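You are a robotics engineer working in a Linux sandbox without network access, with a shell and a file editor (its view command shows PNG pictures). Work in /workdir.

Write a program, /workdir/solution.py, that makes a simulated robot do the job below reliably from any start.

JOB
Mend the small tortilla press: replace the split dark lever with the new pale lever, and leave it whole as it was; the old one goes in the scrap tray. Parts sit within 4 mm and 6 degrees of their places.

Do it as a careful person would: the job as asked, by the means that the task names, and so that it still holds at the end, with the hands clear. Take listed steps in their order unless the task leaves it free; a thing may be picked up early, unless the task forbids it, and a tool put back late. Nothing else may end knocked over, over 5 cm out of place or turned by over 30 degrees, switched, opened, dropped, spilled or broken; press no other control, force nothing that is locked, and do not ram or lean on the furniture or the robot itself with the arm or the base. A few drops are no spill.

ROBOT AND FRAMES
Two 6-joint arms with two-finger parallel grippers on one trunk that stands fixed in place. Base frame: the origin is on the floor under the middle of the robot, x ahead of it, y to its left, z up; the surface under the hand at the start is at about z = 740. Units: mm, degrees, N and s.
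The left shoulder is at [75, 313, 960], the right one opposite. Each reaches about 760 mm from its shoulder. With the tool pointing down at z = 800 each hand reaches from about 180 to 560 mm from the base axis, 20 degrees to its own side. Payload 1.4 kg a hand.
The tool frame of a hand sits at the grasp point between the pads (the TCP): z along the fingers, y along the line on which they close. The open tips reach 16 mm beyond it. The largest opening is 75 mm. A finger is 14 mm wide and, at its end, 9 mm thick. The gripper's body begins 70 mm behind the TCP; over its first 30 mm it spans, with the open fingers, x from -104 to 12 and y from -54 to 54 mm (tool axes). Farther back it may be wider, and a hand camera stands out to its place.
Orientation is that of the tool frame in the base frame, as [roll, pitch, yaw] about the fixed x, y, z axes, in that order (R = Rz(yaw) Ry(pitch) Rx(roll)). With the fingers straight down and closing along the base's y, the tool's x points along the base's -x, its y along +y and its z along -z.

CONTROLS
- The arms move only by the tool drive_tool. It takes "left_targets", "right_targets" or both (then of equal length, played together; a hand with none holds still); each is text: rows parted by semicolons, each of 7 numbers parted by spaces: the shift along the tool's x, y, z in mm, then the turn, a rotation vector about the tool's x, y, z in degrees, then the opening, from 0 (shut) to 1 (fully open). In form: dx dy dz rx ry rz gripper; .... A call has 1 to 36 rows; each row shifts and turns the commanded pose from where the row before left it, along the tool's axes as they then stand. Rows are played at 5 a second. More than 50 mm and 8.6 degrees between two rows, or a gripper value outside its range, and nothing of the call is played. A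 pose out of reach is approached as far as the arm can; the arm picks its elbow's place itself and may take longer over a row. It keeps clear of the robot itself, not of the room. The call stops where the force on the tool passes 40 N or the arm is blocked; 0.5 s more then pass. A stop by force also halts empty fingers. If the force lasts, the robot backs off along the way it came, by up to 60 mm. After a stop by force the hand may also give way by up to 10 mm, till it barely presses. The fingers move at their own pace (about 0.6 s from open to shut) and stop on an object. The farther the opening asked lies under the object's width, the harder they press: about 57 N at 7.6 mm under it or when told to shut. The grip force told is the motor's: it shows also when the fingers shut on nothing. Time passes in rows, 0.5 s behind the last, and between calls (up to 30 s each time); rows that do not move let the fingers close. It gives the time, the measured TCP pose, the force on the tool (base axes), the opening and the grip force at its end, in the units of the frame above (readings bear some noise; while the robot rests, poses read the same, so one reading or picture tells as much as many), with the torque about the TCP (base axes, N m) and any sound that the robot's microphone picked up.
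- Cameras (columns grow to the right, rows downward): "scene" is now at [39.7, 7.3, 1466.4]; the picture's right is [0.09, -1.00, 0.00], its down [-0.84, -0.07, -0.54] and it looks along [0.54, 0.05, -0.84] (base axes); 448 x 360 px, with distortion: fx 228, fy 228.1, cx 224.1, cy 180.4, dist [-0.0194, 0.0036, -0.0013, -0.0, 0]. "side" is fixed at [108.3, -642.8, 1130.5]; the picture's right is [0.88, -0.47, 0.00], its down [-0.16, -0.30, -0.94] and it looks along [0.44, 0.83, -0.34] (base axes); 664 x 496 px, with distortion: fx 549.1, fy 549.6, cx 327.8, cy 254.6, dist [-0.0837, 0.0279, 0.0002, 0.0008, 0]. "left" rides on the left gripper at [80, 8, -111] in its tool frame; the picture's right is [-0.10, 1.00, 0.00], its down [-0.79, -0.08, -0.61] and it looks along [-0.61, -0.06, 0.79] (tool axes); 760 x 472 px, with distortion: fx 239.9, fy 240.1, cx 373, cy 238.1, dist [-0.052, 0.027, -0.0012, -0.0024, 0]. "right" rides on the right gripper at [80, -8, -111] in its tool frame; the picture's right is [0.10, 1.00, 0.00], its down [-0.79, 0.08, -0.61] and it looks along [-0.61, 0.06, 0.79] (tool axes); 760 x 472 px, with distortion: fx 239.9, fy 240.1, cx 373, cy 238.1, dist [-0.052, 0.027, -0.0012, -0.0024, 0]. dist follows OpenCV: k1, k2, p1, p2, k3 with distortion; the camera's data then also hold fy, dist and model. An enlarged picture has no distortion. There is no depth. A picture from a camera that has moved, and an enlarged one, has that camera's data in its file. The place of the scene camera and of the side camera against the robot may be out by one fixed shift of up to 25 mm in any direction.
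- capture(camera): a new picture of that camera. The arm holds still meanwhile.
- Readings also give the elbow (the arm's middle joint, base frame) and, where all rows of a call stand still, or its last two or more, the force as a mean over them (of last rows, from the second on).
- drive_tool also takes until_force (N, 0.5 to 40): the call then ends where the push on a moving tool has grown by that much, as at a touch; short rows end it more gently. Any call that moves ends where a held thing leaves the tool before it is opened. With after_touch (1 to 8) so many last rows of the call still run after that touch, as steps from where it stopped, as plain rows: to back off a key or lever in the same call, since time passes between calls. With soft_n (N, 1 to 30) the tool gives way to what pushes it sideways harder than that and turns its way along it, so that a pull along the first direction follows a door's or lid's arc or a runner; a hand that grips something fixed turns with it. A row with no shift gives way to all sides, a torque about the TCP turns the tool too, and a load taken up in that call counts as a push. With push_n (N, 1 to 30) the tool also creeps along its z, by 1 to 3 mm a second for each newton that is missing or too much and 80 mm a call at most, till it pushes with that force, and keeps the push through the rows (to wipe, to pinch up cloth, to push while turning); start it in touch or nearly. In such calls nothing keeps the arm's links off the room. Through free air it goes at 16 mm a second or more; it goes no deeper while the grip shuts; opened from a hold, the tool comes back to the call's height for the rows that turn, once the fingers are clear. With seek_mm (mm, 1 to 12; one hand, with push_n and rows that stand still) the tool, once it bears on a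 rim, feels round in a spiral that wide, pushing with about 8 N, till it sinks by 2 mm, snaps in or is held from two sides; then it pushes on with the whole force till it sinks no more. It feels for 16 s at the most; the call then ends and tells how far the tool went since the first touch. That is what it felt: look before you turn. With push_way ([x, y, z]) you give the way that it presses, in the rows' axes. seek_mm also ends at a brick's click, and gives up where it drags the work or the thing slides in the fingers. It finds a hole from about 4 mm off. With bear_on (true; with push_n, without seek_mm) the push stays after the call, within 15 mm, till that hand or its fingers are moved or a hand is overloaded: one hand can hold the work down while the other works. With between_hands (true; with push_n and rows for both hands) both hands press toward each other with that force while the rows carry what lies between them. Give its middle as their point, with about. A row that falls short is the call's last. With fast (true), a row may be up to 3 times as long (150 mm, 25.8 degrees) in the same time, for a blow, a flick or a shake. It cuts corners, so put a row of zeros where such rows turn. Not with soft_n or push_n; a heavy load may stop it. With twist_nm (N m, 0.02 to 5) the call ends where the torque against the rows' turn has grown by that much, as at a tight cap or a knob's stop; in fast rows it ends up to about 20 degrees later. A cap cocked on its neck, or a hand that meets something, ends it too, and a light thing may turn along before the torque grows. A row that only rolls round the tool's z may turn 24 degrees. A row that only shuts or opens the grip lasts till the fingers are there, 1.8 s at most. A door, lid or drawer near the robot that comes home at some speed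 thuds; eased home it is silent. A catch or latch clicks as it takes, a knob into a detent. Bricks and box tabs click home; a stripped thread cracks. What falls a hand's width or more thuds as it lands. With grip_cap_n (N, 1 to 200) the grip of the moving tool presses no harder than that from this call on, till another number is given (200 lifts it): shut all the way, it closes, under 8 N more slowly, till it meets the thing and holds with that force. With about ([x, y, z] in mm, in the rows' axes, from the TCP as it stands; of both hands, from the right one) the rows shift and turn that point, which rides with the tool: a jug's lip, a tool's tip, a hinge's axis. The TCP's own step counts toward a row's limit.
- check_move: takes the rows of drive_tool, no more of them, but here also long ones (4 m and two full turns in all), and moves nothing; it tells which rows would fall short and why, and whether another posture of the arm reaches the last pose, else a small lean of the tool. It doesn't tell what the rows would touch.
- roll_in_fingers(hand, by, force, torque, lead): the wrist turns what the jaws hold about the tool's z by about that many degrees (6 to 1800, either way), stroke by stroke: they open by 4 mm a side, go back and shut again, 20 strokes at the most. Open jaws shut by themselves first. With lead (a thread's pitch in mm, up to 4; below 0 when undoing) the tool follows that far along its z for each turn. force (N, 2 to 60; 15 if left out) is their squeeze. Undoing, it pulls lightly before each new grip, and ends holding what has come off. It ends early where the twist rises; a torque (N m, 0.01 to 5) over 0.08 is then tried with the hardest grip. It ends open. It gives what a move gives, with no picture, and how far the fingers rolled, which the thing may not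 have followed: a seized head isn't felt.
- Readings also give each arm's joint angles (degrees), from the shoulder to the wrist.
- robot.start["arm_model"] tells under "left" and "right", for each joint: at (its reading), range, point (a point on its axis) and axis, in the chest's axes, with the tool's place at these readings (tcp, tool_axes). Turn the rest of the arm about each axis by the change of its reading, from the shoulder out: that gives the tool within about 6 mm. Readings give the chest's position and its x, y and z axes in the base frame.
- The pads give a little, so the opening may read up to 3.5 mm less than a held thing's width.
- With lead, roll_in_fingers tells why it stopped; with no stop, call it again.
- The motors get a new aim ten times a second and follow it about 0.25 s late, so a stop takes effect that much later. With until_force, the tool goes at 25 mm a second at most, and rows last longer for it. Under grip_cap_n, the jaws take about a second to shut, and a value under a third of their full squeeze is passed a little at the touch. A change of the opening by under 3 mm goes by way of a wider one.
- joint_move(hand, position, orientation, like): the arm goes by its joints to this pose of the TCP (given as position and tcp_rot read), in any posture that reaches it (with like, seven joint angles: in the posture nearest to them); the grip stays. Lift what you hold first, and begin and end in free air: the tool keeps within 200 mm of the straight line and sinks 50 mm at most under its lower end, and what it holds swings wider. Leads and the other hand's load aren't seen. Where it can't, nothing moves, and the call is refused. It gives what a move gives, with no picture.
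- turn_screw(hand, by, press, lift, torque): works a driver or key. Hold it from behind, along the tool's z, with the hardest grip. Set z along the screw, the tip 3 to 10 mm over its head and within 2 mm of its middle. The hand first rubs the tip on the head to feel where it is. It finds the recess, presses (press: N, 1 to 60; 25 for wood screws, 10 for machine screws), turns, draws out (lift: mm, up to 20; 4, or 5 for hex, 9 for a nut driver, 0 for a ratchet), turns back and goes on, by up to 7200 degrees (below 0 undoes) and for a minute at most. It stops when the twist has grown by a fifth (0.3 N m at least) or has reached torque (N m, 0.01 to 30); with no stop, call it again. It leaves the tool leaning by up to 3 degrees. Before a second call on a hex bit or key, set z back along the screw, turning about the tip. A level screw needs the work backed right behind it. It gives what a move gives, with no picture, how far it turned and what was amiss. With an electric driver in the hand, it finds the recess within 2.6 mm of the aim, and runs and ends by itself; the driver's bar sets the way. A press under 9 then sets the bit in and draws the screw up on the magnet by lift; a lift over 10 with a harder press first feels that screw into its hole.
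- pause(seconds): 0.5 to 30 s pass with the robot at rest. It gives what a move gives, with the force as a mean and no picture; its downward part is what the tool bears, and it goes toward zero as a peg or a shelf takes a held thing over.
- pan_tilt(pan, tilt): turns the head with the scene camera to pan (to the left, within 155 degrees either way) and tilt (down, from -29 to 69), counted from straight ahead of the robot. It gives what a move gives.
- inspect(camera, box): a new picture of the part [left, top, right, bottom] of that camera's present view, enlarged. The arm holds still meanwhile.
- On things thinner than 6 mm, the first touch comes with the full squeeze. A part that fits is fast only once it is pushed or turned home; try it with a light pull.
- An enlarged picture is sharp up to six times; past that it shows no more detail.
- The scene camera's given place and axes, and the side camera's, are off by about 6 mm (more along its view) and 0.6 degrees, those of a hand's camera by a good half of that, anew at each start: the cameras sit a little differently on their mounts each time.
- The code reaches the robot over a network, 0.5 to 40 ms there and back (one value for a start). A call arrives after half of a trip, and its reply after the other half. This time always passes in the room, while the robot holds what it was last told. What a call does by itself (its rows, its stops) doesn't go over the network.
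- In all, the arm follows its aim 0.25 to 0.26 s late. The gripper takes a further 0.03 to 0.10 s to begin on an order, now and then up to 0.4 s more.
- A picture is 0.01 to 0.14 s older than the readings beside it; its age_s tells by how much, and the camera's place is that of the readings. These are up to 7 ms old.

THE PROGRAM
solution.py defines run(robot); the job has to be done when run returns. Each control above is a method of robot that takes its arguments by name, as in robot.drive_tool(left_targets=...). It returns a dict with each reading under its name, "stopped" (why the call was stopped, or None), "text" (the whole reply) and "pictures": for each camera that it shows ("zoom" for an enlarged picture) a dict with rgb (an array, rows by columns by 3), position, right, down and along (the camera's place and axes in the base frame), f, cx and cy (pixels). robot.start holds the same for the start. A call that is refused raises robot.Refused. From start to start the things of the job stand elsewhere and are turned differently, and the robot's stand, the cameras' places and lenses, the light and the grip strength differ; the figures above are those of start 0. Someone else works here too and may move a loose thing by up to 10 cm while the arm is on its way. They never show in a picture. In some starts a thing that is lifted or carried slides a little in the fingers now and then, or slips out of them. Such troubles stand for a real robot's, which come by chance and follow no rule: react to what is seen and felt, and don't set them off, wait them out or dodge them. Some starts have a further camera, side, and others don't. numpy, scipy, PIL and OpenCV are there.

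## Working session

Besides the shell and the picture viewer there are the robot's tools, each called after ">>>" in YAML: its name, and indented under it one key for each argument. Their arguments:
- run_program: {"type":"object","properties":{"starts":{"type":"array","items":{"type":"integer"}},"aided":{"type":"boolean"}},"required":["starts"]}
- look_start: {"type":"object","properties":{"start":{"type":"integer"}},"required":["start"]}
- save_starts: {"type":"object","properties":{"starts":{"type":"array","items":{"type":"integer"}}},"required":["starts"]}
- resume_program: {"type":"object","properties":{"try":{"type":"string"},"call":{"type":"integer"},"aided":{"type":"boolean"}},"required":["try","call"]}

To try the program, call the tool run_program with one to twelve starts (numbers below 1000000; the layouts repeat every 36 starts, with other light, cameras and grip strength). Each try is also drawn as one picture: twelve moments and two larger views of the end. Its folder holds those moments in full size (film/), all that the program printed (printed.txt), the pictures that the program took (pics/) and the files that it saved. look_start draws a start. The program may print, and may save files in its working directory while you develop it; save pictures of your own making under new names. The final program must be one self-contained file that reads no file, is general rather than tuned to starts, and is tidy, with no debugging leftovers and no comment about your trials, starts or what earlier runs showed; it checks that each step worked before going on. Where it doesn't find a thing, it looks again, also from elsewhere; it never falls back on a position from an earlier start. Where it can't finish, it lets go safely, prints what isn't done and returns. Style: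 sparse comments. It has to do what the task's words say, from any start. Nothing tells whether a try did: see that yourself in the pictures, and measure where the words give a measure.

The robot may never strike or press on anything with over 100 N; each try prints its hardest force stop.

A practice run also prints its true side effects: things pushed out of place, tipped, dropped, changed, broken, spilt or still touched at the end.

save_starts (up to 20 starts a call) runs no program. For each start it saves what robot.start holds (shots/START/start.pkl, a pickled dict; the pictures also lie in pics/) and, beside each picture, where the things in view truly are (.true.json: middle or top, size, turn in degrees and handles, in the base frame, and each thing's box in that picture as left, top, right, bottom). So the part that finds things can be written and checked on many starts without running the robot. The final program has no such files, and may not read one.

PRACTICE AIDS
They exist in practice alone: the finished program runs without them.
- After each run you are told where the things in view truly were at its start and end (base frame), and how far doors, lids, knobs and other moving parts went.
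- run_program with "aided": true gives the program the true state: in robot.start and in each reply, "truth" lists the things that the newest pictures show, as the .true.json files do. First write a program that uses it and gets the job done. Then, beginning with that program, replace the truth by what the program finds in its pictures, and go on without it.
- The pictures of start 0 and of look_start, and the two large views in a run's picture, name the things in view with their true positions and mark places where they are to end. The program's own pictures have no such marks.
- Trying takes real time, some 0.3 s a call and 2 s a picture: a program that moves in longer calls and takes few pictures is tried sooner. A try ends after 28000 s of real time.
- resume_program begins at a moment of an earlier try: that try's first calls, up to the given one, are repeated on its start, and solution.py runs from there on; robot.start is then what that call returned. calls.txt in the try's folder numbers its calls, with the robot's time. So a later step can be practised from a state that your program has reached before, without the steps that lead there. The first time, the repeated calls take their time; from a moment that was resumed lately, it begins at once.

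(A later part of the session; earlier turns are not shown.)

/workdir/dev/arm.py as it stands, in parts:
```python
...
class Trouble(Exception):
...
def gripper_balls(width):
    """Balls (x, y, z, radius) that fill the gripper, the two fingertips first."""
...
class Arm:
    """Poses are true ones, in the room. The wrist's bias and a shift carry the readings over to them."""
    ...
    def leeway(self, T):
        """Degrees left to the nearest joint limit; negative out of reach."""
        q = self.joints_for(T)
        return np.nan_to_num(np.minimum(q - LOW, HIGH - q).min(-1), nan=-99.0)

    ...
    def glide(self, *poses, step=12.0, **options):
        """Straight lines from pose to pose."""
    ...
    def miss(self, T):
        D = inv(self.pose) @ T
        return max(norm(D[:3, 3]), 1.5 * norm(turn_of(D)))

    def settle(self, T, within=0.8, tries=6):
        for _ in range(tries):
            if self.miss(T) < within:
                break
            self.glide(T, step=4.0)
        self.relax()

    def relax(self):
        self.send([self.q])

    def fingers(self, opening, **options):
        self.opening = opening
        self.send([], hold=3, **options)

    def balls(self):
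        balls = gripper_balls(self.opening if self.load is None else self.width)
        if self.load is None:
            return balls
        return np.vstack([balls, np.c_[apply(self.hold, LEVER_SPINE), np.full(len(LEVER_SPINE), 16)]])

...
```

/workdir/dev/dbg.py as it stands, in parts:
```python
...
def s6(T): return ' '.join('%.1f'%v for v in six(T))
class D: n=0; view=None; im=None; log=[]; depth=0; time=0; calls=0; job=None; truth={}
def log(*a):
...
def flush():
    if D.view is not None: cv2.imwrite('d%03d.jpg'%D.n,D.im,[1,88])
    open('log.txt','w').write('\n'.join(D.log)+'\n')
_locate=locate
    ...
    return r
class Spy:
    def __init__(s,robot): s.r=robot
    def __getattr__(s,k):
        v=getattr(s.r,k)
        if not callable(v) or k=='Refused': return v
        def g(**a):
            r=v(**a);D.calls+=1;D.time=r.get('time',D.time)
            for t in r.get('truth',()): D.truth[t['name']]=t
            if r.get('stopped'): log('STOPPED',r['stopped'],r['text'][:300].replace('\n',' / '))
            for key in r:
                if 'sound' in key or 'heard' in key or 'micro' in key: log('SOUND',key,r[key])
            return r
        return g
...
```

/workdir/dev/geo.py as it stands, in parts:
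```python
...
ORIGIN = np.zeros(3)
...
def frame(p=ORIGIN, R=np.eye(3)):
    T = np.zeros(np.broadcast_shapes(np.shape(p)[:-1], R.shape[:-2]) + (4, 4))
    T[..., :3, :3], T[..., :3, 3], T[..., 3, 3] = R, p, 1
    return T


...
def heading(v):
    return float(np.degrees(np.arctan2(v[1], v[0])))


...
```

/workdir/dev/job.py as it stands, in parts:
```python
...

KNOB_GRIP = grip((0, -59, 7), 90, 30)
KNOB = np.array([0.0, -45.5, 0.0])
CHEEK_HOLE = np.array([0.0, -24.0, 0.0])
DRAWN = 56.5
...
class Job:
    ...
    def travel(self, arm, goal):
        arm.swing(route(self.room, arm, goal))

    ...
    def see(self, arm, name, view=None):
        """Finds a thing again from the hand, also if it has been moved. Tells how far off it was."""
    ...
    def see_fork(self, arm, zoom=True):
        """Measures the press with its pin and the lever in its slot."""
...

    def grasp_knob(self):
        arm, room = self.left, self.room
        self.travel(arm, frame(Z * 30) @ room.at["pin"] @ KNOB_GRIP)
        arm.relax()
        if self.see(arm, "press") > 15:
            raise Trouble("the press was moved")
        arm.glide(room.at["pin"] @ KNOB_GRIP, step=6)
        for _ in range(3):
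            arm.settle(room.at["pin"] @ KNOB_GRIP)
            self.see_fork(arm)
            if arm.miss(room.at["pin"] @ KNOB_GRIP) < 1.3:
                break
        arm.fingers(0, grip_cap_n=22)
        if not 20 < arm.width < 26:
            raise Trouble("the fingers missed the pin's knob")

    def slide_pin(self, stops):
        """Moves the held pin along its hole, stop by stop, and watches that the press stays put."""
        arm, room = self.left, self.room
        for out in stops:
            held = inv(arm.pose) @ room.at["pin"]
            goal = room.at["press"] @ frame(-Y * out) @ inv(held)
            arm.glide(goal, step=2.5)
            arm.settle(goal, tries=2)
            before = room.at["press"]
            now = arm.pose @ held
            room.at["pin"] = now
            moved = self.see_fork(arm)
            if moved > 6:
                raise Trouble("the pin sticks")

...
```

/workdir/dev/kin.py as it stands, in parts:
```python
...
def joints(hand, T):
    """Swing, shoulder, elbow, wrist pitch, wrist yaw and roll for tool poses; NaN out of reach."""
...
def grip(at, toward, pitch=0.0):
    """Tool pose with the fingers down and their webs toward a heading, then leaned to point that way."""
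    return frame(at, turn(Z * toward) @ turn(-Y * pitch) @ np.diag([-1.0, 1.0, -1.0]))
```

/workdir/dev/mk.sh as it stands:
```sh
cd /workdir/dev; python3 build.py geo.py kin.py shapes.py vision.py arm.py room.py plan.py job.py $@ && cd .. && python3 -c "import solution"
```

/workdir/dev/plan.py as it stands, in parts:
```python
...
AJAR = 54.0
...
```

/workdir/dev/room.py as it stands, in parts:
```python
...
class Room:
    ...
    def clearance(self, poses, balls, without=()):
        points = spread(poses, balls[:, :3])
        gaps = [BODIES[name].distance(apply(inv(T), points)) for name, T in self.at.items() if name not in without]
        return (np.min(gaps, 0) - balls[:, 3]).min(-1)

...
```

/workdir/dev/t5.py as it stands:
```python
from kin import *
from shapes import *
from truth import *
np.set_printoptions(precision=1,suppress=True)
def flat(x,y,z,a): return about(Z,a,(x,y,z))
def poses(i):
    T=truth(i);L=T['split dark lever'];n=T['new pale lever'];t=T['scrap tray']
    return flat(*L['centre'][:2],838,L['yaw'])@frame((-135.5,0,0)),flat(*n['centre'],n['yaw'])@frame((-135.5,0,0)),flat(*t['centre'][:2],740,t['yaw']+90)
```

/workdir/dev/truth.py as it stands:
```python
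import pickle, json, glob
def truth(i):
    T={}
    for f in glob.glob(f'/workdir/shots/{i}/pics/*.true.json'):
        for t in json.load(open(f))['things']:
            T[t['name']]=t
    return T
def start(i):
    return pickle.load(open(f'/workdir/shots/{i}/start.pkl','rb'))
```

View /tmp/m.png

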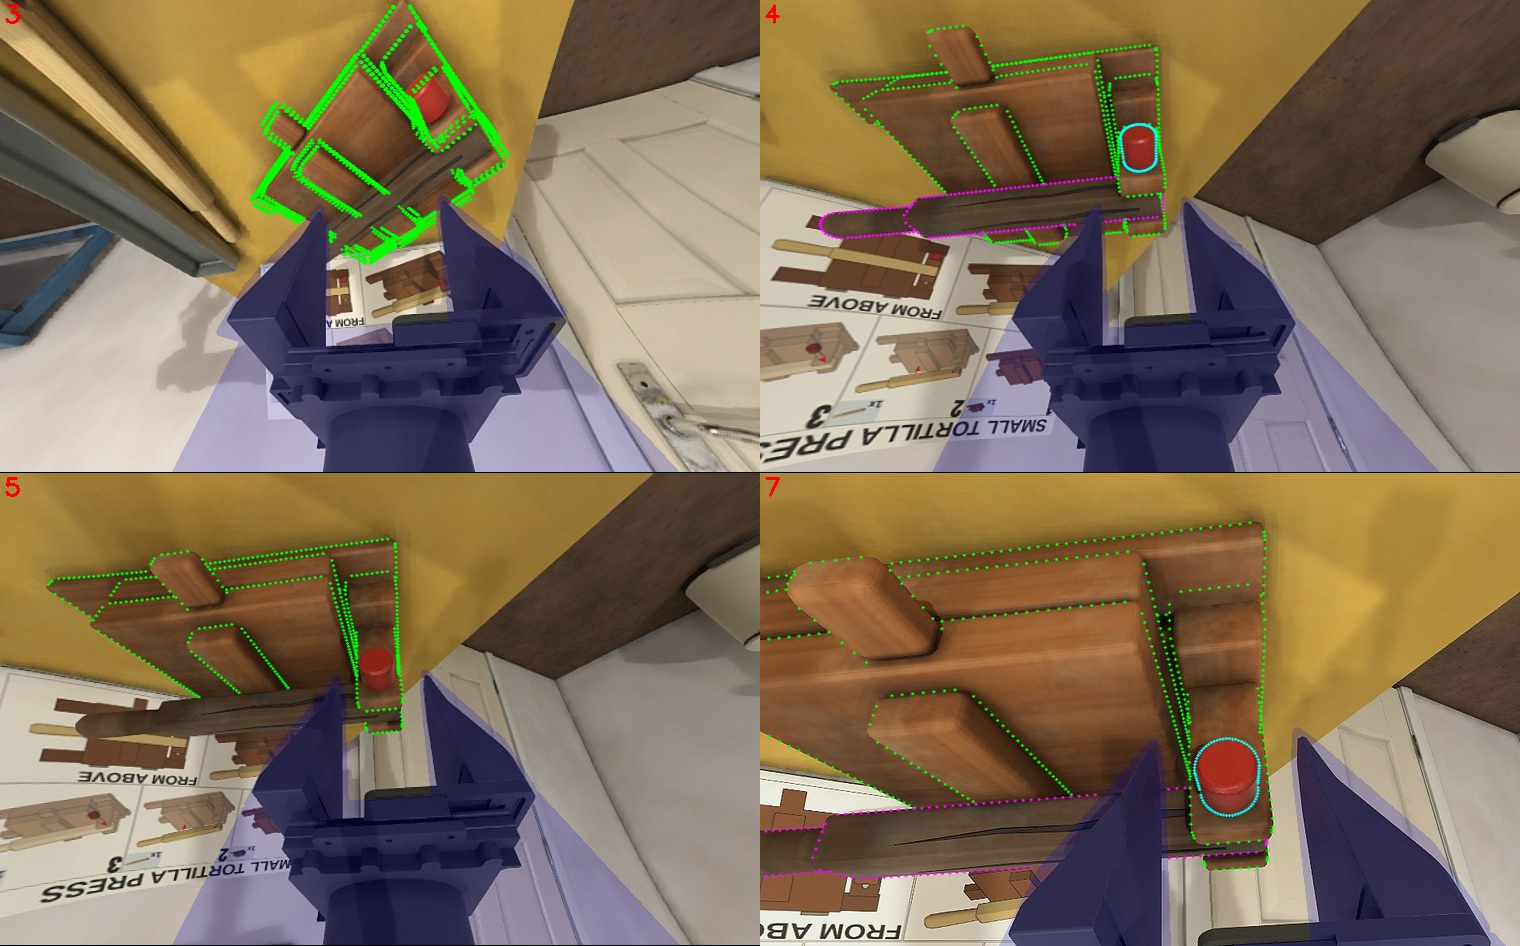

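View /workdir/runs/012_start30/film.png

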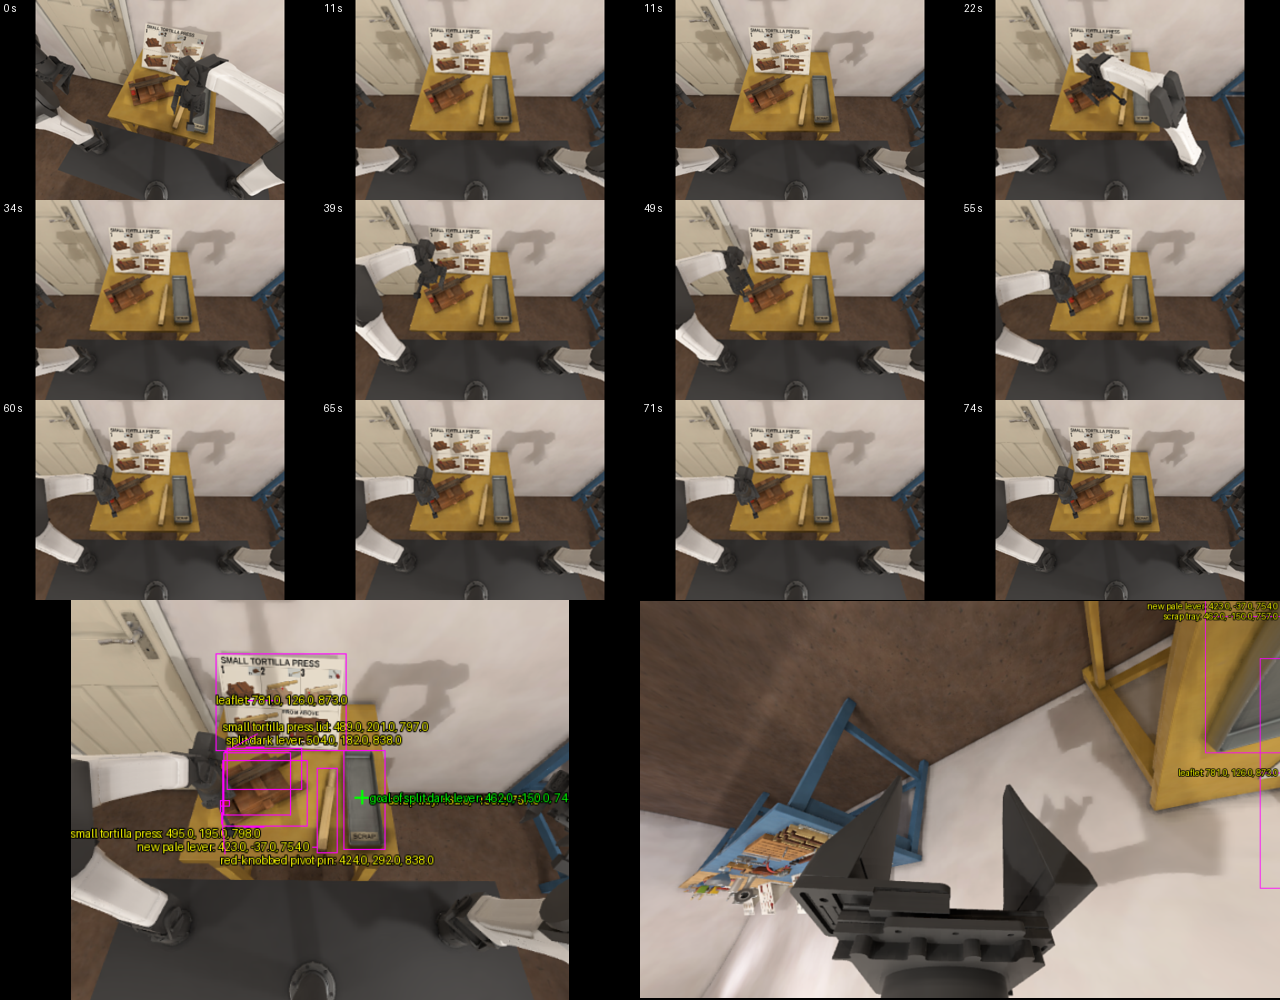

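```bash
cd /workdir; for d in runs/00[6-9]* runs/011*; do echo == $d; cut -c1-220 $d/printed.txt | head -40; done; cat dev/e5.py
```

```text
== runs/006_start0
mount [ 3.31  0.79 -6.44] 0.8320195821333375
a q 0.78 0.92 0.81 twist [-0.33  0.01 -5.15] shift [-3.2   4.87  1.25] tcp [ -0.73 -76.02  70.21] w 74.9 
    pin [-0.13  0.98 -1.48 -0.84 -0.   -0.03] knob [ -0.16 -44.52  -0.82] lever [ 0.17  1.09 -0.52 -0.   -0.31 -0.26] F [-8.2, -0.5, -1.7]
2.1219885653047585 0.4518383258250496
b q 0.78 0.93 0.78 twist [-0.15  0.1  -4.87] shift [-2.65  3.31  1.03] tcp [  1.73 -59.32  39.78] w 74.9 
    pin [-0.16  1.16 -2.5  -2.16  0.    0.02] knob [ -0.14 -44.31  -0.79] lever [ 0.08  0.66 -0.48 -0.   -0.27 -0.12] F [-3.2, -0.7, 1.4]
0.8727997185818164 0.8880004001508136
c q 0.76 0.86 0.76 twist [-0.31  0.06 -4.84] shift [-2.79  2.95  1.07] tcp [  0.53 -54.03  -0.53] w 74.9 
    pin [-0.05 -2.34 -1.89 -3.62  0.    0.21] knob [  0.12 -47.75   0.98] lever [ 0.06  0.65  0.11 -0.    0.01 -0.09] F [0.9, -0.8, 0.5]
0.828104961475646
d q 0.76 0.91 0.76 twist [-0.37  0.   -4.85] shift [-2.97  2.78  1.04] tcp [ -0.1  -54.12  -0.63] w 29.9 
    pin [-0.14 -5.52 -1.52 -5.12 -0.    0.07] knob [ -0.08 -50.83   2.54] lever [ 0.    0.5  -0.01 -0.    0.01 -0.05] F [0.9, 0.5, 0.9]
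e15 q 0.76 0.83 0.74 twist [-0.05  0.07 -4.56] shift [-0.9   1.74  0.35] tcp [ -0.31 -53.75  -1.51] w 29.9 
    pin [-0.1  -4.58  0.81 -1.43 -0.    0.18] knob [  0.04 -50.06   1.95] lever [ 0.03  0.75 -0.2  -0.   -0.07 -0.15] F [12.3, -2.1, -3.3]
e35 q 0.35 0.68 0.30 twist [-0.34 -1.8  -5.08] shift [-9.31  4.02 -2.33] tcp [  0.17 -85.82  -2.24] w 30.1 
    pin [ -0.09 -35.85   1.13   0.25  -0.     1.55] knob [  1.14 -81.34   0.93] lever [ 0.68  1.58 -0.08 -0.    0.11 -0.95] F [12.6, -2.4, -5.8]
e55 q 0.32 0.68 0.28 twist [-0.6  -3.03 -5.12] shift [-15.72   3.75  -3.06] tcp [   0.69 -104.26   -0.92] w 30.0 
    pin [  0.11 -44.74  -3.03  -0.23  -0.     2.79] knob [  2.32 -90.19  -2.85] lever [ 0.32  0.91  2.49 -0.    1.11 -0.51] F [10.6, -3.1, -7.0]
f q 0.32 0.79 0.23 twist [ 0.39 -2.69 -4.64] shift [-10.43   4.37  -5.36] tcp [  1.66 -99.93  -4.05] w 40.4 
    pin [  0.19 -48.51  -3.46  -1.49  -0.03   3.08] knob [  2.64 -93.93  -2.28] lever [ 0.27  0.82  2.09  0.    0.97 -0.47] F [-1.4, -0.4, -0.1]
g q 0.36 0.85 0.18 twist [ 1.22 -2.07 -3.1 ] shift [-2.82  4.08 -4.16] tcp [  0.44 -94.51  -3.45] w 75.2 
    pin [ -0.06 -42.59  -4.96  -3.35  -0.08   3.43] knob [  2.65 -87.93  -2.31] lever [-0.28 -0.25 -0.44  0.   -0.12  0.05] F [-0.5, -0.3, 0.4]
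h q 0.33 0.74 0.28 twist [ 1.27 -2.87 -2.76] shift [-4.93  3.84 -6.25] tcp [   1.38 -115.36   50.08] w 75.2 
    pin [ -0.26 -38.53  -5.94  -5.16  -0.11   4.24] knob [  3.09 -83.72  -1.85] lever [-1.57 -0.57 -3.33 -0.   -1.44  0.21] F [0.0, -1.5, -4.3]
i q 0.22 0.38 0.20 twist [ 2.79 -3.68 -3.07] shift [-6.42 14.05 -8.08] tcp [  -3.   -118.04   48.99] w 75.2 
    pin [  0.74 -52.47  -7.95  -3.45   0.02   5.53] knob [  5.13 -97.68  -5.22] lever [ 0.28  0.74  0.73 -0.    0.31 -0.31] F [0.0, -1.5, -4.3]
[[1.15 0.94 0.73 1.26 0.95 1.74]
 [1.1  1.51 1.36 0.74 0.42 1.24]]
== runs/007_start0
mount [ 3.3   0.79 -6.45] 0.799029002385847
a q 0.78 0.91 0.80 twist [-0.42  0.01 -5.18] shift [-3.86  4.59  0.73] tcp [ -0.83 -77.1   68.6 ] w 74.9 
    pin [-0.06  0.75 -1.32 -1.03  0.   -0.05] lever [ 0.17  0.88 -0.58 -0.   -0.28 -0.2 ] F [-6.9, -0.3, -1.1]
3.1461699668194543 0.6899976341228387
b q 0.75 0.92 0.74 twist [-0.27  0.04 -4.84] shift [-3.05  2.6   0.74] tcp [  1.67 -58.02  40.21] w 74.9 
    pin [-0.11  0.   -1.29 -1.49  0.    0.04] lever [ 0.03  0.6  -0.54 -0.   -0.24 -0.1 ] F [1.1, -0.6, 0.7]
2.4953093153915136 1.295892887507488
c q 0.78 0.83 0.81 twist [-0.39 -0.13 -4.9 ] shift [-3.81  2.64  0.77] tcp [  0.4  -58.18  -0.53] w 74.9 
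    pin [-0.04 -4.76 -0.82 -2.49 -0.   -0.27] lever [ 0.36  0.71  0.42 -0.    0.04 -0.1 ] F [-0.5, -0.4, -0.1]
1.4603411473841545
d q 0.78 0.89 0.81 twist [-0.44 -0.14 -4.97] shift [-3.67  3.75  0.74] tcp [ -0.04 -57.6   -0.56] w 29.7 
    pin [-0.19 -4.83 -0.66 -2.55  0.01  0.26] lever [ 0.28  0.96  0.16 -0.   -0.01 -0.18] F [-1.4, 0.8, 0.1]
e15 q 0.80 0.84 0.82 twist [ 0.29 -0.11 -4.2 ] shift [2.11 1.75 0.36] tcp [ -0.78 -57.31  -1.15] w 29.7 
    pin [-0.25 -5.08  0.   -1.6   0.   -0.  ] lever [ 0.26  0.86  0.39 -0.    0.03 -0.15] F [12.5, -3.2, -5.7]
e35 q 0.41 0.81 0.43 twist [ 3.32 -0.32 -1.3 ] shift [18.16  5.85 -1.08] tcp [ -2.08 -72.44  -2.16] w 29.8 
    pin [ -0.08 -20.62  -1.31  -1.49   0.    -0.83] lever [ 0.2   0.25 -0.51 -0.    0.09 -0.29] F [11.3, -2.1, 0.5]
e55 q 0.39 0.71 0.47 twist [ 4.49 -1.95  0.07] shift [24.49  9.36 -3.84] tcp [  -0.97 -101.46   -2.42] w 29.5 
    pin [ -0.08 -46.59  -1.73  -1.19   0.     1.15] lever [ 0.1  -0.52 -2.42 -0.   -0.82  0.19] F [9.7, -3.3, -0.6]
f q 0.42 0.84 0.33 twist [ 5.19 -1.38  1.61] shift [29.95  9.01 -1.67] tcp [ -1.   -97.26  -1.25] w 39.9 
    pin [ -0.42 -42.14  -0.9   -1.24   0.     1.22] lever [-1.11 -0.13  0.29 -0.    0.3  -0.04] F [0.0, -0.4, -2.7]
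g q 0.39 0.72 0.26 twist [ 7.59 -0.39  4.24] shift [30.74 19.23  1.55] tcp [  -6.08 -103.32    0.62] w 74.8 
    pin [ -0.42 -36.49  -2.06  -0.56   0.01   1.24] lever [ 1.    0.27  1.27  0.    0.45 -0.12] F [0.6, -0.7, -1.7]
h q 0.25 0.37 0.17 twist [6.61 0.1  6.25] shift [44.79  8.96  2.45] tcp [  1.5  -26.23  80.22] w 74.8 
    pin [ -0.63 -23.99  -0.61   0.67   0.02   1.63] lever [-0.09  1.22  0.82  0.    0.34 -0.44] F [-10.0, 2.9, -2.9]
i q 0.21 0.72 0.26 twist [ 6.58 -0.06  7.3 ] shift [55.05 -7.67  3.27] tcp [ 12.68 -10.58  81.03] w 74.8 
    pin [ -0.68 -13.51  -3.58  -1.55  -0.02   3.3 ] lever [ 0.6  -0.02  1.25 -0.    0.64 -0.5 ] F [-10.0, 2.9, -2.9]
[[1.73 1.01 0.89 0.92 0.93 1.85]
 [0.75 1.67 0.87 0.71 0.79 0.72]]
== runs/008_start0
mount [ 3.32  0.78 -6.45] 0.8276923535222845
a q 0.77 0.92 0.79 twist [-0.43 -0.05 -5.17] shift [-3.99  4.59  0.73] tcp [ -0.64 -77.86  68.16] w 74.9 
    pin [-0.08  0.91 -1.28 -0.93  0.   -0.05] lever [ 0.14  0.99 -0.55 -0.   -0.26 -0.21] F [-7.3, -0.4, -1.2]
3.324058031542615 0.9570999209260141
b q 0.75 0.92 0.76 twist [-0.29  0.05 -4.89] shift [-3.18  3.33  0.92] tcp [  1.95 -58.74  40.28] w 74.9 
    pin [-0.13  0.04 -1.27 -1.48  0.    0.05] lever [-0.07  0.62 -0.45 -0.   -0.2  -0.09] F [-1.1, -0.5, 0.6]
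-72 0 0.0 42.8 [ -1.61 -74.04   1.77]
    0.0 43.1
-66 0 17.0 22.0 [  1.13 -67.01  -2.12]
    7.6 41.6
-62 0 22.2 21.3 [  0.72 -63.21  -1.12]
    21.8 55.0
-57 6 22.5 22.0 [  0.17 -57.04   5.67]
    21.8 54.6
-57 0 29.8 22.5 [ -0.23 -57.71  -1.63]
    29.8 55.9
== runs/009_start0
mount [ 3.31  0.78 -6.45] 0.8089332722140183
a q 0.74 0.91 0.78 sh [-3.2  3.9  1.1] tcp [  0.07 -77.09  68.04] w 74.9 pin [-0.2 -0.4 -0.5] lev [-0.1 -0.7 -0.3] F [-6.9, -0.4, -0.9]
2.7269064473266713 0.9197609322464391
b q 0.76 0.92 0.77 sh [-3.8  1.8  0.3] tcp [  1.97 -59.4   38.94] w 74.9 pin [-1.7 -0.7 -1.5] lev [0.2 0.2 0.1] F [1.8, -0.4, -0.6]
0.5087143168056615 0.8759535712983634
c q 0.79 0.82 0.82 sh [-3.9  2.1  0.9] tcp [  0.01 -56.79   6.37] w 74.9 pin [-5.9 -0.7 -2.5] lev [0.4 0.4 0.1] F [-1.3, 0.6, -1.0]
0.6952242565748981
d q 0.83 0.58 0.84 sh [-2.9  2.2  0.6] tcp [ -0.28 -57.03   4.27] w 22.7 pin [-2.5 -3.6 -4.5] lev [0.3 0.1 0. ] F [0.3, -0.9, 0.0]
e15 q 0.79 0.67 0.82 sh [-2.3  2.1  0.4] tcp [ -0.12 -70.06   4.56] w 22.7 pin [-2.7 -3.2 -0.4] lev [ 0.1  0.  -0. ] F [7.7, -0.1, -2.6]
e35 q 0.81 0.99 0.75 sh [-3.2  1.3  0.6] tcp [  0.16 -91.31   4.43] w 22.7 pin [-36.3   0.6   0.1] lev [0.2 0.4 0.1] F [7.4, -0.8, -3.7]
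e55 q 0.80 0.75 0.70 sh [-3.3  0.8  1.5] tcp [  -0.39 -112.11    4.69] w 22.7 pin [-55.4  -0.9  -1.4] lev [0.1 0.3 0. ] F [5.8, -1.1, -2.6]
f q 0.79 0.77 0.70 sh [-3.8  0.8  1.6] tcp [  -0.49 -112.2     4.65] w 39.9 pin [-58.3  -3.8   2.3] lev [0.1 0.2 0. ] F [-1.9, -1.3, 1.0]
g q 0.77 0.75 0.74 sh [-3.5  1.4  2.1] tcp [  -1.16 -111.84    5.18] w 74.8 pin [-58.9  -3.3   2.6] lev [0.1 0.5 0.1] F [-1.1, -0.8, 0.3]
h q 0.82 0.66 0.84 sh [-1.6  5.2  1.5] tcp [ -2.37 -39.28  77.79] w 74.8 pin [-53.8  -5.3   7.7] lev [-0.   0.2 -0. ] F [-12.3, 1.4, -3.4]
== runs/011_start29
q 0.72 [-3.77 -1.07 -1.8 ] [-15.93   6.01   2.43]
every row is in reach
every row is in reach
pitch 10  780:185 810:179 843:173 880:152 920:152
pitch 20  780:298 810:188 843:176 880:152 920:152
pitch 30  780:313 810:295 843:182 880:152 920:152
pitch 45  780:322 810:322 843:322 880:152 920:152
12  (27.3,11.6):15.1 (15.5,12.6):15.4 (10.3,11.6):19.2 (13.1,12.2):15.1 (13.3,12.2):15.1
6  (29.2,5.9):15.4 (17.0,6.5):15.1 (11.0,4.7):16.5 (6.3,6.6):19.5 (8.9,6.1):15.7
0  (28.8,-0.5):22.9 (40.1,-0.1):14.2 (34.3,0.3):15.6 (31.8,0.5):14.9 (29.8,-0.5):15.2
-6  (29.7,-7.4):23.3 (39.5,-6.1):14.8 (34.3,-5.1):19.7 (35.8,-6.1):14.7 (35.7,-5.9):15.5
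-10  (28.9,-10.9):23.6 (39.7,-10.6):19.0 (46.1,-10.4):15.6 (42.7,-10.2):19.7 (43.7,-10.1):15.0
def run(robot):
    L,R=Arm(robot,'left'),Arm(robot,'right')
    P=true_pose(robot.start,'split dark lever');N=true_pose(robot.start,'new pale lever')
    R.swing(grip((250,-480,980),-43,20))
    a=L
    a.swing(P@grip((60,-70,70),70,10));a.relax()
    x,q=mount_error(robot.inspect(camera=a.hand,box=[260,160,490,302])['pictures']['zoom'],a.mount,a.width);a.mount=frame(x)@a.mount
    def see(first=False):
        v=a.look(apply(P,[[-30,-115,-98],[210,-85,-98],[-30,40,20],[130,40,20]]),25)
        oth=lambda T:[(LEVER,T),(PIN,T)]
        T,q=locate(v,PRESS,P,grid((36,3),(36,3),0,0,0,(6,3)),[20,20,20,5,5,5],oth(P),8)
        T,q=refine(v,PRESS,T,[10,10,10,3,3,3],oth(T),(3,2,1.5,1,1))
        dump(v,'p',(PRESS,T));a.learn_pose(P@inv(T)@a.pose);print('q',round(q,2),a.bias[3:],a.shift)
    see()
    # plate probe
    def probe(T):
        D=inv(a.aim)@T;r=robot.check_move(left_targets=' '.join('%.2f'%v for v in (*D[:3,3],*turn_of(D),1)))
        return r['text'].replace('\n',' ')
    print(probe(grip((260,150,850),0,45))[:400]);print(probe(grip((400,150,850),0,45))[:200])
    for p in (10,20,30,45):
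        o=''
        for z in (780,810,843,880,920):
            lo,hi=150,340
            for _ in range(6):
                m=(lo+hi)/2
                if 'short' in probe(grip((m,100,z),0,p)).replace('none falls short','').replace('no row falls short',''): lo=m
                else: hi=m
            o+=' %d:%d'%(z,hi)
        print('pitch',p,o)
    # finger shape
    a.swing(N@grip((-20,0,130),0,0));a.glide(N@grip((-20,0,60),0,0));a.relax()
    for zt in (12,6,0,-6,-10):
        lo,hi=4,52;o=''
        for _ in range(5):
            d=(lo+hi)/2;G=N@grip((-16-d,0,14+zt),0,0)
            a.glide(G,step=6);a.settle(G)
            if _==0:
                v=a.look(apply(N,[[-20,0,0],[100,0,0]]),40);T,q=locate(v,LEVER,N,grid((12,2),(12,2),0,0,0,(2,2)),[8,8,3,.3,.3,2]);dump(v,'l',(LEVER,T));N=T
                G=N@grip((-16-d,0,14+zt),0,0);a.settle(G)
            a.fingers(15,grip_cap_n=10);w=a.width;a.fingers(60)
            t=(inv(N)@a.pose)[:3,3]
            o+=' (%.1f,%.1f):%.1f'%(-16-t[0],t[2]-14,w)
            if w>17: lo=d
            else: hi=d
        print(zt,o)
```

```bash
cd /workdir; grep -n "grip(" runs/008_start0/solution.py | tail -5; grep -n "grip(" runs/009_start0/solution.py | tail -6; grep -n -A4 "^def grip" runs/009_start0/solution.py
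```

```text
95:def grip(at, toward, pitch=0.0, roll=0.0):
537:    R.swing(grip((300,-200,1000),20,30))
538:    L.swing(grip((300,330,950),0,30))
557:    G=lambda y,z=0:P@grip((0,y,z),90,40)
95:def grip(at, toward, pitch=0.0, roll=0.0):
537:    R.swing(grip((300,-200,1000),20,30))
538:    L.swing(grip((300,330,950),0,30))
557:    G=lambda y,z=0:P@grip((0,y,z),90,45)
569:    L.glide(G(-110,50),6);L.glide(P@grip((0,-40,80),90,10));see('h')
95:def grip(at, toward, pitch=0.0, roll=0.0):
96-    """Tool pose with the fingers down and their webs toward a heading, then leaned."""
97-    return frame(at, turn(Z * toward) @ turn(X * roll) @ turn(-Y * pitch) @ np.diag([-1.0, 1.0, -1.0]))
98-
99-
```

>>> run_program:
  starts: [0]
  aided: true

```text
start 0: the program crashed; ended at 59 s after 32 calls; force stops 0; side effects: mend press is still touched; picture: runs/013_start0/film.png
truly, at the start (base frame, mm): small tortilla press middle [483.0, 148.0, 798.0], turned -110.0 degrees; new pale lever middle [479.0, -69.0, 754.0], turned -178.0 degrees; red-knobbed pivot pin middle [517.0, 264.0, 838.0], turned -111.0 degrees; split dark lever middle [477.0, 134.0, 838.0], turned -110.0 degrees; mend tray top [462.0, -200.0, 744.0], turned -90.0 degrees; scrap tray middle [462.0, -200.0, 757.0], turned -90.0 degrees; small tortilla press lid middle [484.0, 157.0, 797.0], turned to -0.0 degrees (shut 0.0, open 105.0)
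truly, at the end (base frame, mm): small tortilla press middle [483.0, 149.0, 798.0], turned -110.0 degrees; new pale lever middle [479.0, -69.0, 754.0], turned -178.0 degrees; red-knobbed pivot pin middle [517.0, 264.0, 838.0], turned -111.0 degrees; split dark lever middle [477.0, 134.0, 838.0], turned -110.0 degrees; mend tray top [462.0, -200.0, 744.0], turned -90.0 degrees; small tortilla press lid middle [484.0, 157.0, 797.0], turned to -0.0 degrees (shut 0.0, open 105.0); leaflet middle [825.0, 93.0, 873.0], turned -90.0 degrees; scrap tray middle [462.0, -200.0, 757.0], turned -90.0 degrees
truly, parts that move: small tortilla press lid turns from 0 (shut) to 105 (open) degrees: -0 at the start, -0 to -0 on the way, -0 at the end
Traceback (most recent call last):
  File "solution.py", line 1223, in run
    try: _run(Spy(robot))
         ~~~~^^^^^^^^^^^^
  File "solution.py", line 1148, in run
    Job(robot).work()
    ~~~~~~~~~~~~~~~^^
  File "solution.py", line 1142, in work
    self.step()
    ~~~~~~~~~^^
  File "solution.py", line 1131, in step
    self.draw_pin()
    ~~~~~~~~~~~~~^^
  File "solution.py", line 1182, in g
    try: r=f(self,*a,**k)
           ~^^^^^^^^^^^^^
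  File "solution.py", line 1009, in draw_pin
    self.grasp_knob()
    ~~~~~~~~~~~~~~~^^
  File "solution.py", line 1182, in g
    try: r=f(self,*a,**k)
           ~^^^^^^^^^^^^^
  File "solution.py", line 984, in grasp_knob
    raise Trouble("the fingers missed the pin's knob")
<run_path>.Trouble: the fingers missed the pin's knob
```

```bash
cd /workdir/dev; grep -n "tcp" ../runs/013_start0/log.txt | tail -1;  tail -2 ../runs/013_start0/log.txt; cat > t16.py <<'E'
from job import *
from t5 import poses
from truth import start
np.set_printoptions(precision=0, suppress=True, linewidth=200)
class Fake:
    def __init__(s,st): s.start=st
    def pan_tilt(s,**k): pass
K=np.array([grip((0,-62+0.3*(p-30),11.3-0.32*(p-30)),90,p) for p in (25,30,35,40,45)])
for i in range(36):
    j=Job(Fake(start(i)));P,N,Tr=poses(i);m=j.room;m.at.update(press=P,new=N,tray=Tr,old=P)
    T=np.array([P@frame(-Y*o)@K for o in (0,58)])
    print(i,P[:2,3],round(heading(P[:,0])),'L',j.left.leeway(T).min(0),'R',j.right.leeway(T).min(0),'gap',m.clearance(T,gripper_balls(54),('press','old')).min(0))
E
python3 t16.py
```

```text
38:   56  31     fork out 1.1 pin -0.1 -1.1 -0.8 -2.0 0.0 0.2 old 0.0 0.1 -0.1 -0.1 -0.0 0.1 tcp [ -0.  -60.8   7.6] moved 0.6
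   59  32     fingers 0 29.8 19.6
   59  32     !! grasp_knob Trouble("the fingers missed the pin's knob")
0 [523. 261.] -110 L [52. 47. 42. 37. 33.] R [-99. -99. -99. -99. -99.] gap [95. 94. 93. 91. 90.]
1 [474. 224.] -54 L [51. 53. 52. 50. 45.] R [-99. -99.  22.  37.  48.] gap [95. 94. 93. 88. 85.]
2 [405. 194.] -125 L [31. 26. 22. 18. 14.] R [-99. -99. -99. -99. -99.] gap [54. 42. 30. 20. 14.]
3 [504. 294.] -111 L [49. 44. 40. 35. 31.] R [-99. -99. -99. -99. -99.] gap [95. 94. 91. 86. 82.]
4 [457. 248.] -93 L [35. 31. 26. 21. 16.] R [-99. -99. -99. -99. -99.] gap [59. 47. 35. 26. 20.]
5 [472. 143.] -64 L [50. 53. 53. 51. 45.] R [37. 48. 57. 65. 67.] gap [88. 78. 70. 63. 60.]
6 [492. 296.] -93 L [42. 37. 32. 27. 22.] R [-99. -99. -99. -99. -99.] gap [85. 74. 65. 58. 54.]
7 [426. 121.] -104 L [38. 33. 29. 24. 19.] R [14. 19. 22. 24. 26.] gap [46. 32. 19.  7. -3.]
8 [426. 277.] -40 L [42. 40. 37. 35. 32.] R [-99. -99.   7.  30.  43.] gap [95. 94. 88. 83. 80.]
9 [475. 175.] -80 L [50. 46. 42. 37. 33.] R [-99. -99.  22.  34.  43.] gap [74. 63. 54. 46. 41.]
10 [499. 273.] -59 L [56. 52. 49. 45. 42.] R [-99. -99. -99. -99. -99.] gap [95. 94. 93. 91. 90.]
11 [375. 104.] -56 L [28. 25. 23. 20. 16.] R [57. 60. 55. 50. 45.] gap [ 41.  28.  14.   0. -13.]
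12 [368. 174.] -89 L [28. 24. 21. 17. 14.] R [21. 28. 33. 36. 40.] gap [ 39.  27.  13.  -0. -14.]
13 [500. 170.] -72 L [56. 57. 53. 49. 46.] R [-99.   5.  28.  40.  49.] gap [95. 92. 84. 78. 75.]
14 [419. 131.] -83 L [45. 41. 38. 35. 31.] R [36. 43. 50. 54. 50.] gap [ 42.  28.  15.   1. -12.]
15 [555. 282.] -112 L [59. 57. 51. 47. 42.] R [-99. -99. -99. -99. -99.] gap [95. 94. 93. 91. 90.]
16 [422. 289.] -93 L [28. 23. 18. 13.  9.] R [-99. -99. -99. -99. -99.] gap [ 42.  29.  15.   1. -11.]
17 [447. 261.] -78 L [36. 32. 27. 23. 19.] R [-99. -99. -99. -99. -99.] gap [56. 43. 31. 22. 15.]
18 [456. 161.] -50 L [39. 37. 35. 33. 31.] R [40. 51. 60. 68. 66.] gap [95. 94. 87. 81. 78.]
19 [425. 188.] -84 L [37. 33. 29. 25. 21.] R [-99.   7.  24.  34.  42.] gap [43. 30. 16.  3. -9.]
20 [472. 269.] -147 L [46. 45. 43. 41. 40.] R [-99. -99. -99. -99. -99.] gap [95. 94. 93. 91. 90.]
21 [411. 179.] -42 L [27. 24. 21. 18. 15.] R [47. 57. 66. 67. 61.] gap [85. 76. 68. 62. 59.]
22 [586. 175.] -124 L [53. 61. 64. 58. 53.] R [-99. -99. -99. -99. -99.] gap [95. 94. 93. 91. 90.]
23 [512. 332.] -84 L [47. 42. 36. 31. 26.] R [-99. -99. -99. -99. -99.] gap [95. 93. 84. 78. 75.]
24 [581. 300.] -101 L [58. 60. 54. 49. 44.] R [-99. -99. -99. -99. -99.] gap [95. 94. 93. 91. 90.]
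25 [459. 305.] -60 L [44. 40. 36. 33. 29.] R [-99. -99. -99. -99. -99.] gap [85. 75. 66. 60. 56.]
26 [482. 193.] -138 L [54. 51. 47. 43. 40.] R [-99. -99. -99. -99. -99.] gap [95. 94. 93. 91. 90.]
27 [504. 299.] -83 L [46. 40. 35. 30. 25.] R [-99. -99. -99. -99. -99.] gap [95. 86. 78. 72. 68.]
28 [443. 179.] -73 L [47. 44. 41. 38. 35.] R [15. 31. 42. 50. 56.] gap [57. 44. 33. 23. 17.]
29 [412. 313.] -57 L [35. 32. 29. 26. 23.] R [-99. -99. -99. -99. -99.] gap [56. 43. 32. 23. 16.]
30 [432. 297.] -58 L [40. 37. 34. 30. 27.] R [-99. -99. -99. -99. -99.] gap [67. 56. 46. 38. 34.]
31 [475. 242.] -74 L [45. 41. 37. 32. 28.] R [-99. -99. -99. -99. -99.] gap [78. 67. 58. 51. 47.]
32 [519. 222.] -97 L [50. 45. 39. 34. 29.] R [-99. -99. -99. -99. -99.] gap [95. 94. 91. 85. 82.]
33 [348. 198.] -62 L [38. 36. 36. 33. 30.] R [41. 49. 58. 61. 57.] gap [ 39.  27.  13.  -0. -14.]
34 [424. 153.] -87 L [40. 36. 32. 28. 24.] R [24. 33. 40. 47. 47.] gap [ 43.  29.  16.   2. -10.]
35 [342. 181.] -83 L [27. 24. 21. 19. 16.] R [28. 34. 39. 44. 46.] gap [ 39.  27.  13.  -0. -14.]
```

```bash
cd /workdir/dev; python3 - <<'E'
s=open('job.py').read()
s=s.replace("KNOB_GRIP = grip((0, -59, 7), 90, 30)\n","KNOB_GRIPS = np.array([grip((0, -58 - 1.5 * i, 7 + 1.6 * i), 90, 45 - 5 * i) for i in range(4)])\n")
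old=s[s.index("    def grasp_knob(self):"):s.index("    def slide_pin")]
new='''    def grasp_knob(self):
        arm, room = self.left, self.room
        tools = room.at["press"] @ frame([[ORIGIN], [-Y * DRAWN]]) @ KNOB_GRIPS
        room_left = np.minimum(arm.leeway(tools), room.clearance(tools, arm.balls(), ("press", "pin", "old", "new")))
        hold = KNOB_GRIPS[np.minimum(room_left.min(0), 14).argmax()]
        self.travel(arm, frame(Z * 30) @ room.at["pin"] @ hold)
        arm.relax()
        if self.see(arm, "press") > 15:
            raise Trouble("the press was moved")
        arm.glide(room.at["pin"] @ hold, step=6)
        for _ in range(3):
            for _ in range(3):
                arm.settle(room.at["pin"] @ hold)
                self.see_fork(arm)
                if arm.miss(room.at["pin"] @ hold) < 1.3:
                    break
            arm.fingers(0, grip_cap_n=22)
            if 20 < arm.width < 26:
                return
            hold = frame((0, -1.5, 1.5) if arm.width > 26 else (0, 2, -1.5)) @ hold
            arm.fingers(AJAR)
        raise Trouble("the fingers missed the pin's knob")

'''
s=s.replace(old,new)
open('job.py','w').write(s)
s=open('dbg.py').read()
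s=s.replace("    open('log.txt','w')","    pickle.dump(D.moves,open('moves.pkl','wb'))\n    open('log.txt','w')")
s=s.replace("class D: n=0;","class D: moves=[]; n=0;")
s=s.replace("class Spy:",'''_send=Arm.send
def send(self,aims,hold=0,**o):
    q0=self.q.copy();a0=joints(self.hand,self.aim)
    try: _send(self,aims,hold,**o)
    finally: D.moves.append(dict(hand=self.hand,q0=q0,a0=a0,aims=np.array(aims),hold=hold,q1=self.q.copy(),goal=getattr(self,'goal',None),load=self.load,t=D.time,F=self.reply[self.hand+'_ft_force'],w=self.width,drag=self.drag.copy()));self.goal=None
Arm.send=send
_follow=Arm.follow
def follow(self,path,*a,**o): self.goal=np.array(path[-1]);_follow(self,path,*a,**o)
Arm.follow=follow
class Spy:''')
open('dbg.py','w').write(s)
E
sh mk.sh dbg.py
```

```text
(no output)
```

>>> run_program:
  starts: [30]
  aided: true

```text
start 30: the program crashed; ended at 238 s after 167 calls; force stops 0; side effects: mend lever is still touched; picture: runs/014_start30/film.png
truly, at the start (base frame, mm): small tortilla press middle [495.0, 195.0, 798.0], turned -58.0 degrees; new pale lever middle [423.0, -37.0, 754.0], turned -8.0 degrees; red-knobbed pivot pin middle [424.0, 292.0, 838.0], turned -58.0 degrees; split dark lever middle [504.0, 182.0, 838.0], turned -58.0 degrees; mend tray top [462.0, -150.0, 744.0], turned -90.0 degrees; scrap tray middle [462.0, -150.0, 757.0], turned -90.0 degrees; small tortilla press lid middle [489.0, 201.0, 797.0], turned to -0.0 degrees (shut 0.0, open 105.0)
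truly, at the end (base frame, mm): small tortilla press middle [495.0, 195.0, 798.0], turned -58.0 degrees; new pale lever middle [504.0, 181.0, 849.0], turned -57.0 degrees; red-knobbed pivot pin middle [374.0, 260.0, 831.0], turned -60.0 degrees; split dark lever middle [487.0, -147.0, 758.0], turned 0.0 degrees; mend tray top [462.0, -150.0, 744.0], turned -90.0 degrees; small tortilla press lid middle [489.0, 201.0, 797.0], turned to -0.0 degrees (shut 0.0, open 105.0); leaflet middle [781.0, 126.0, 873.0], turned -94.0 degrees; scrap tray middle [462.0, -150.0, 757.0], turned -90.0 degrees
truly, parts that move: small tortilla press lid turns from 0 (shut) to 105 (open) degrees: -0 at the start, -0 to -0 on the way, -0 at the end
Traceback (most recent call last):
  File "solution.py", line 1240, in run
    try: _run(Spy(robot))
         ~~~~^^^^^^^^^^^^
  File "solution.py", line 1155, in run
    Job(robot).work()
    ~~~~~~~~~~~~~~~^^
  File "solution.py", line 1149, in work
    self.step()
    ~~~~~~~~~^^
  File "solution.py", line 1140, in step
    self.move_lever("new" if room.in_tray("old") else "old")
    ~~~~~~~~~~~~~~~^^^^^^^^^^^^^^^^^^^^^^^^^^^^^^^^^^^^^^^^^
  File "solution.py", line 1190, in g
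    try: r=f(self,*a,**k)
           ~^^^^^^^^^^^^^
  File "solution.py", line 1124, in move_lever
    self.seat(arm)
    ~~~~~~~~~^^^^^
  File "solution.py", line 1190, in g
    try: r=f(self,*a,**k)
           ~^^^^^^^^^^^^^
  File "solution.py", line 1108, in seat
    raise Trouble("the lever doesn't go between the cheeks")
<run_path>.Trouble: the lever doesn't go between the cheeks
```

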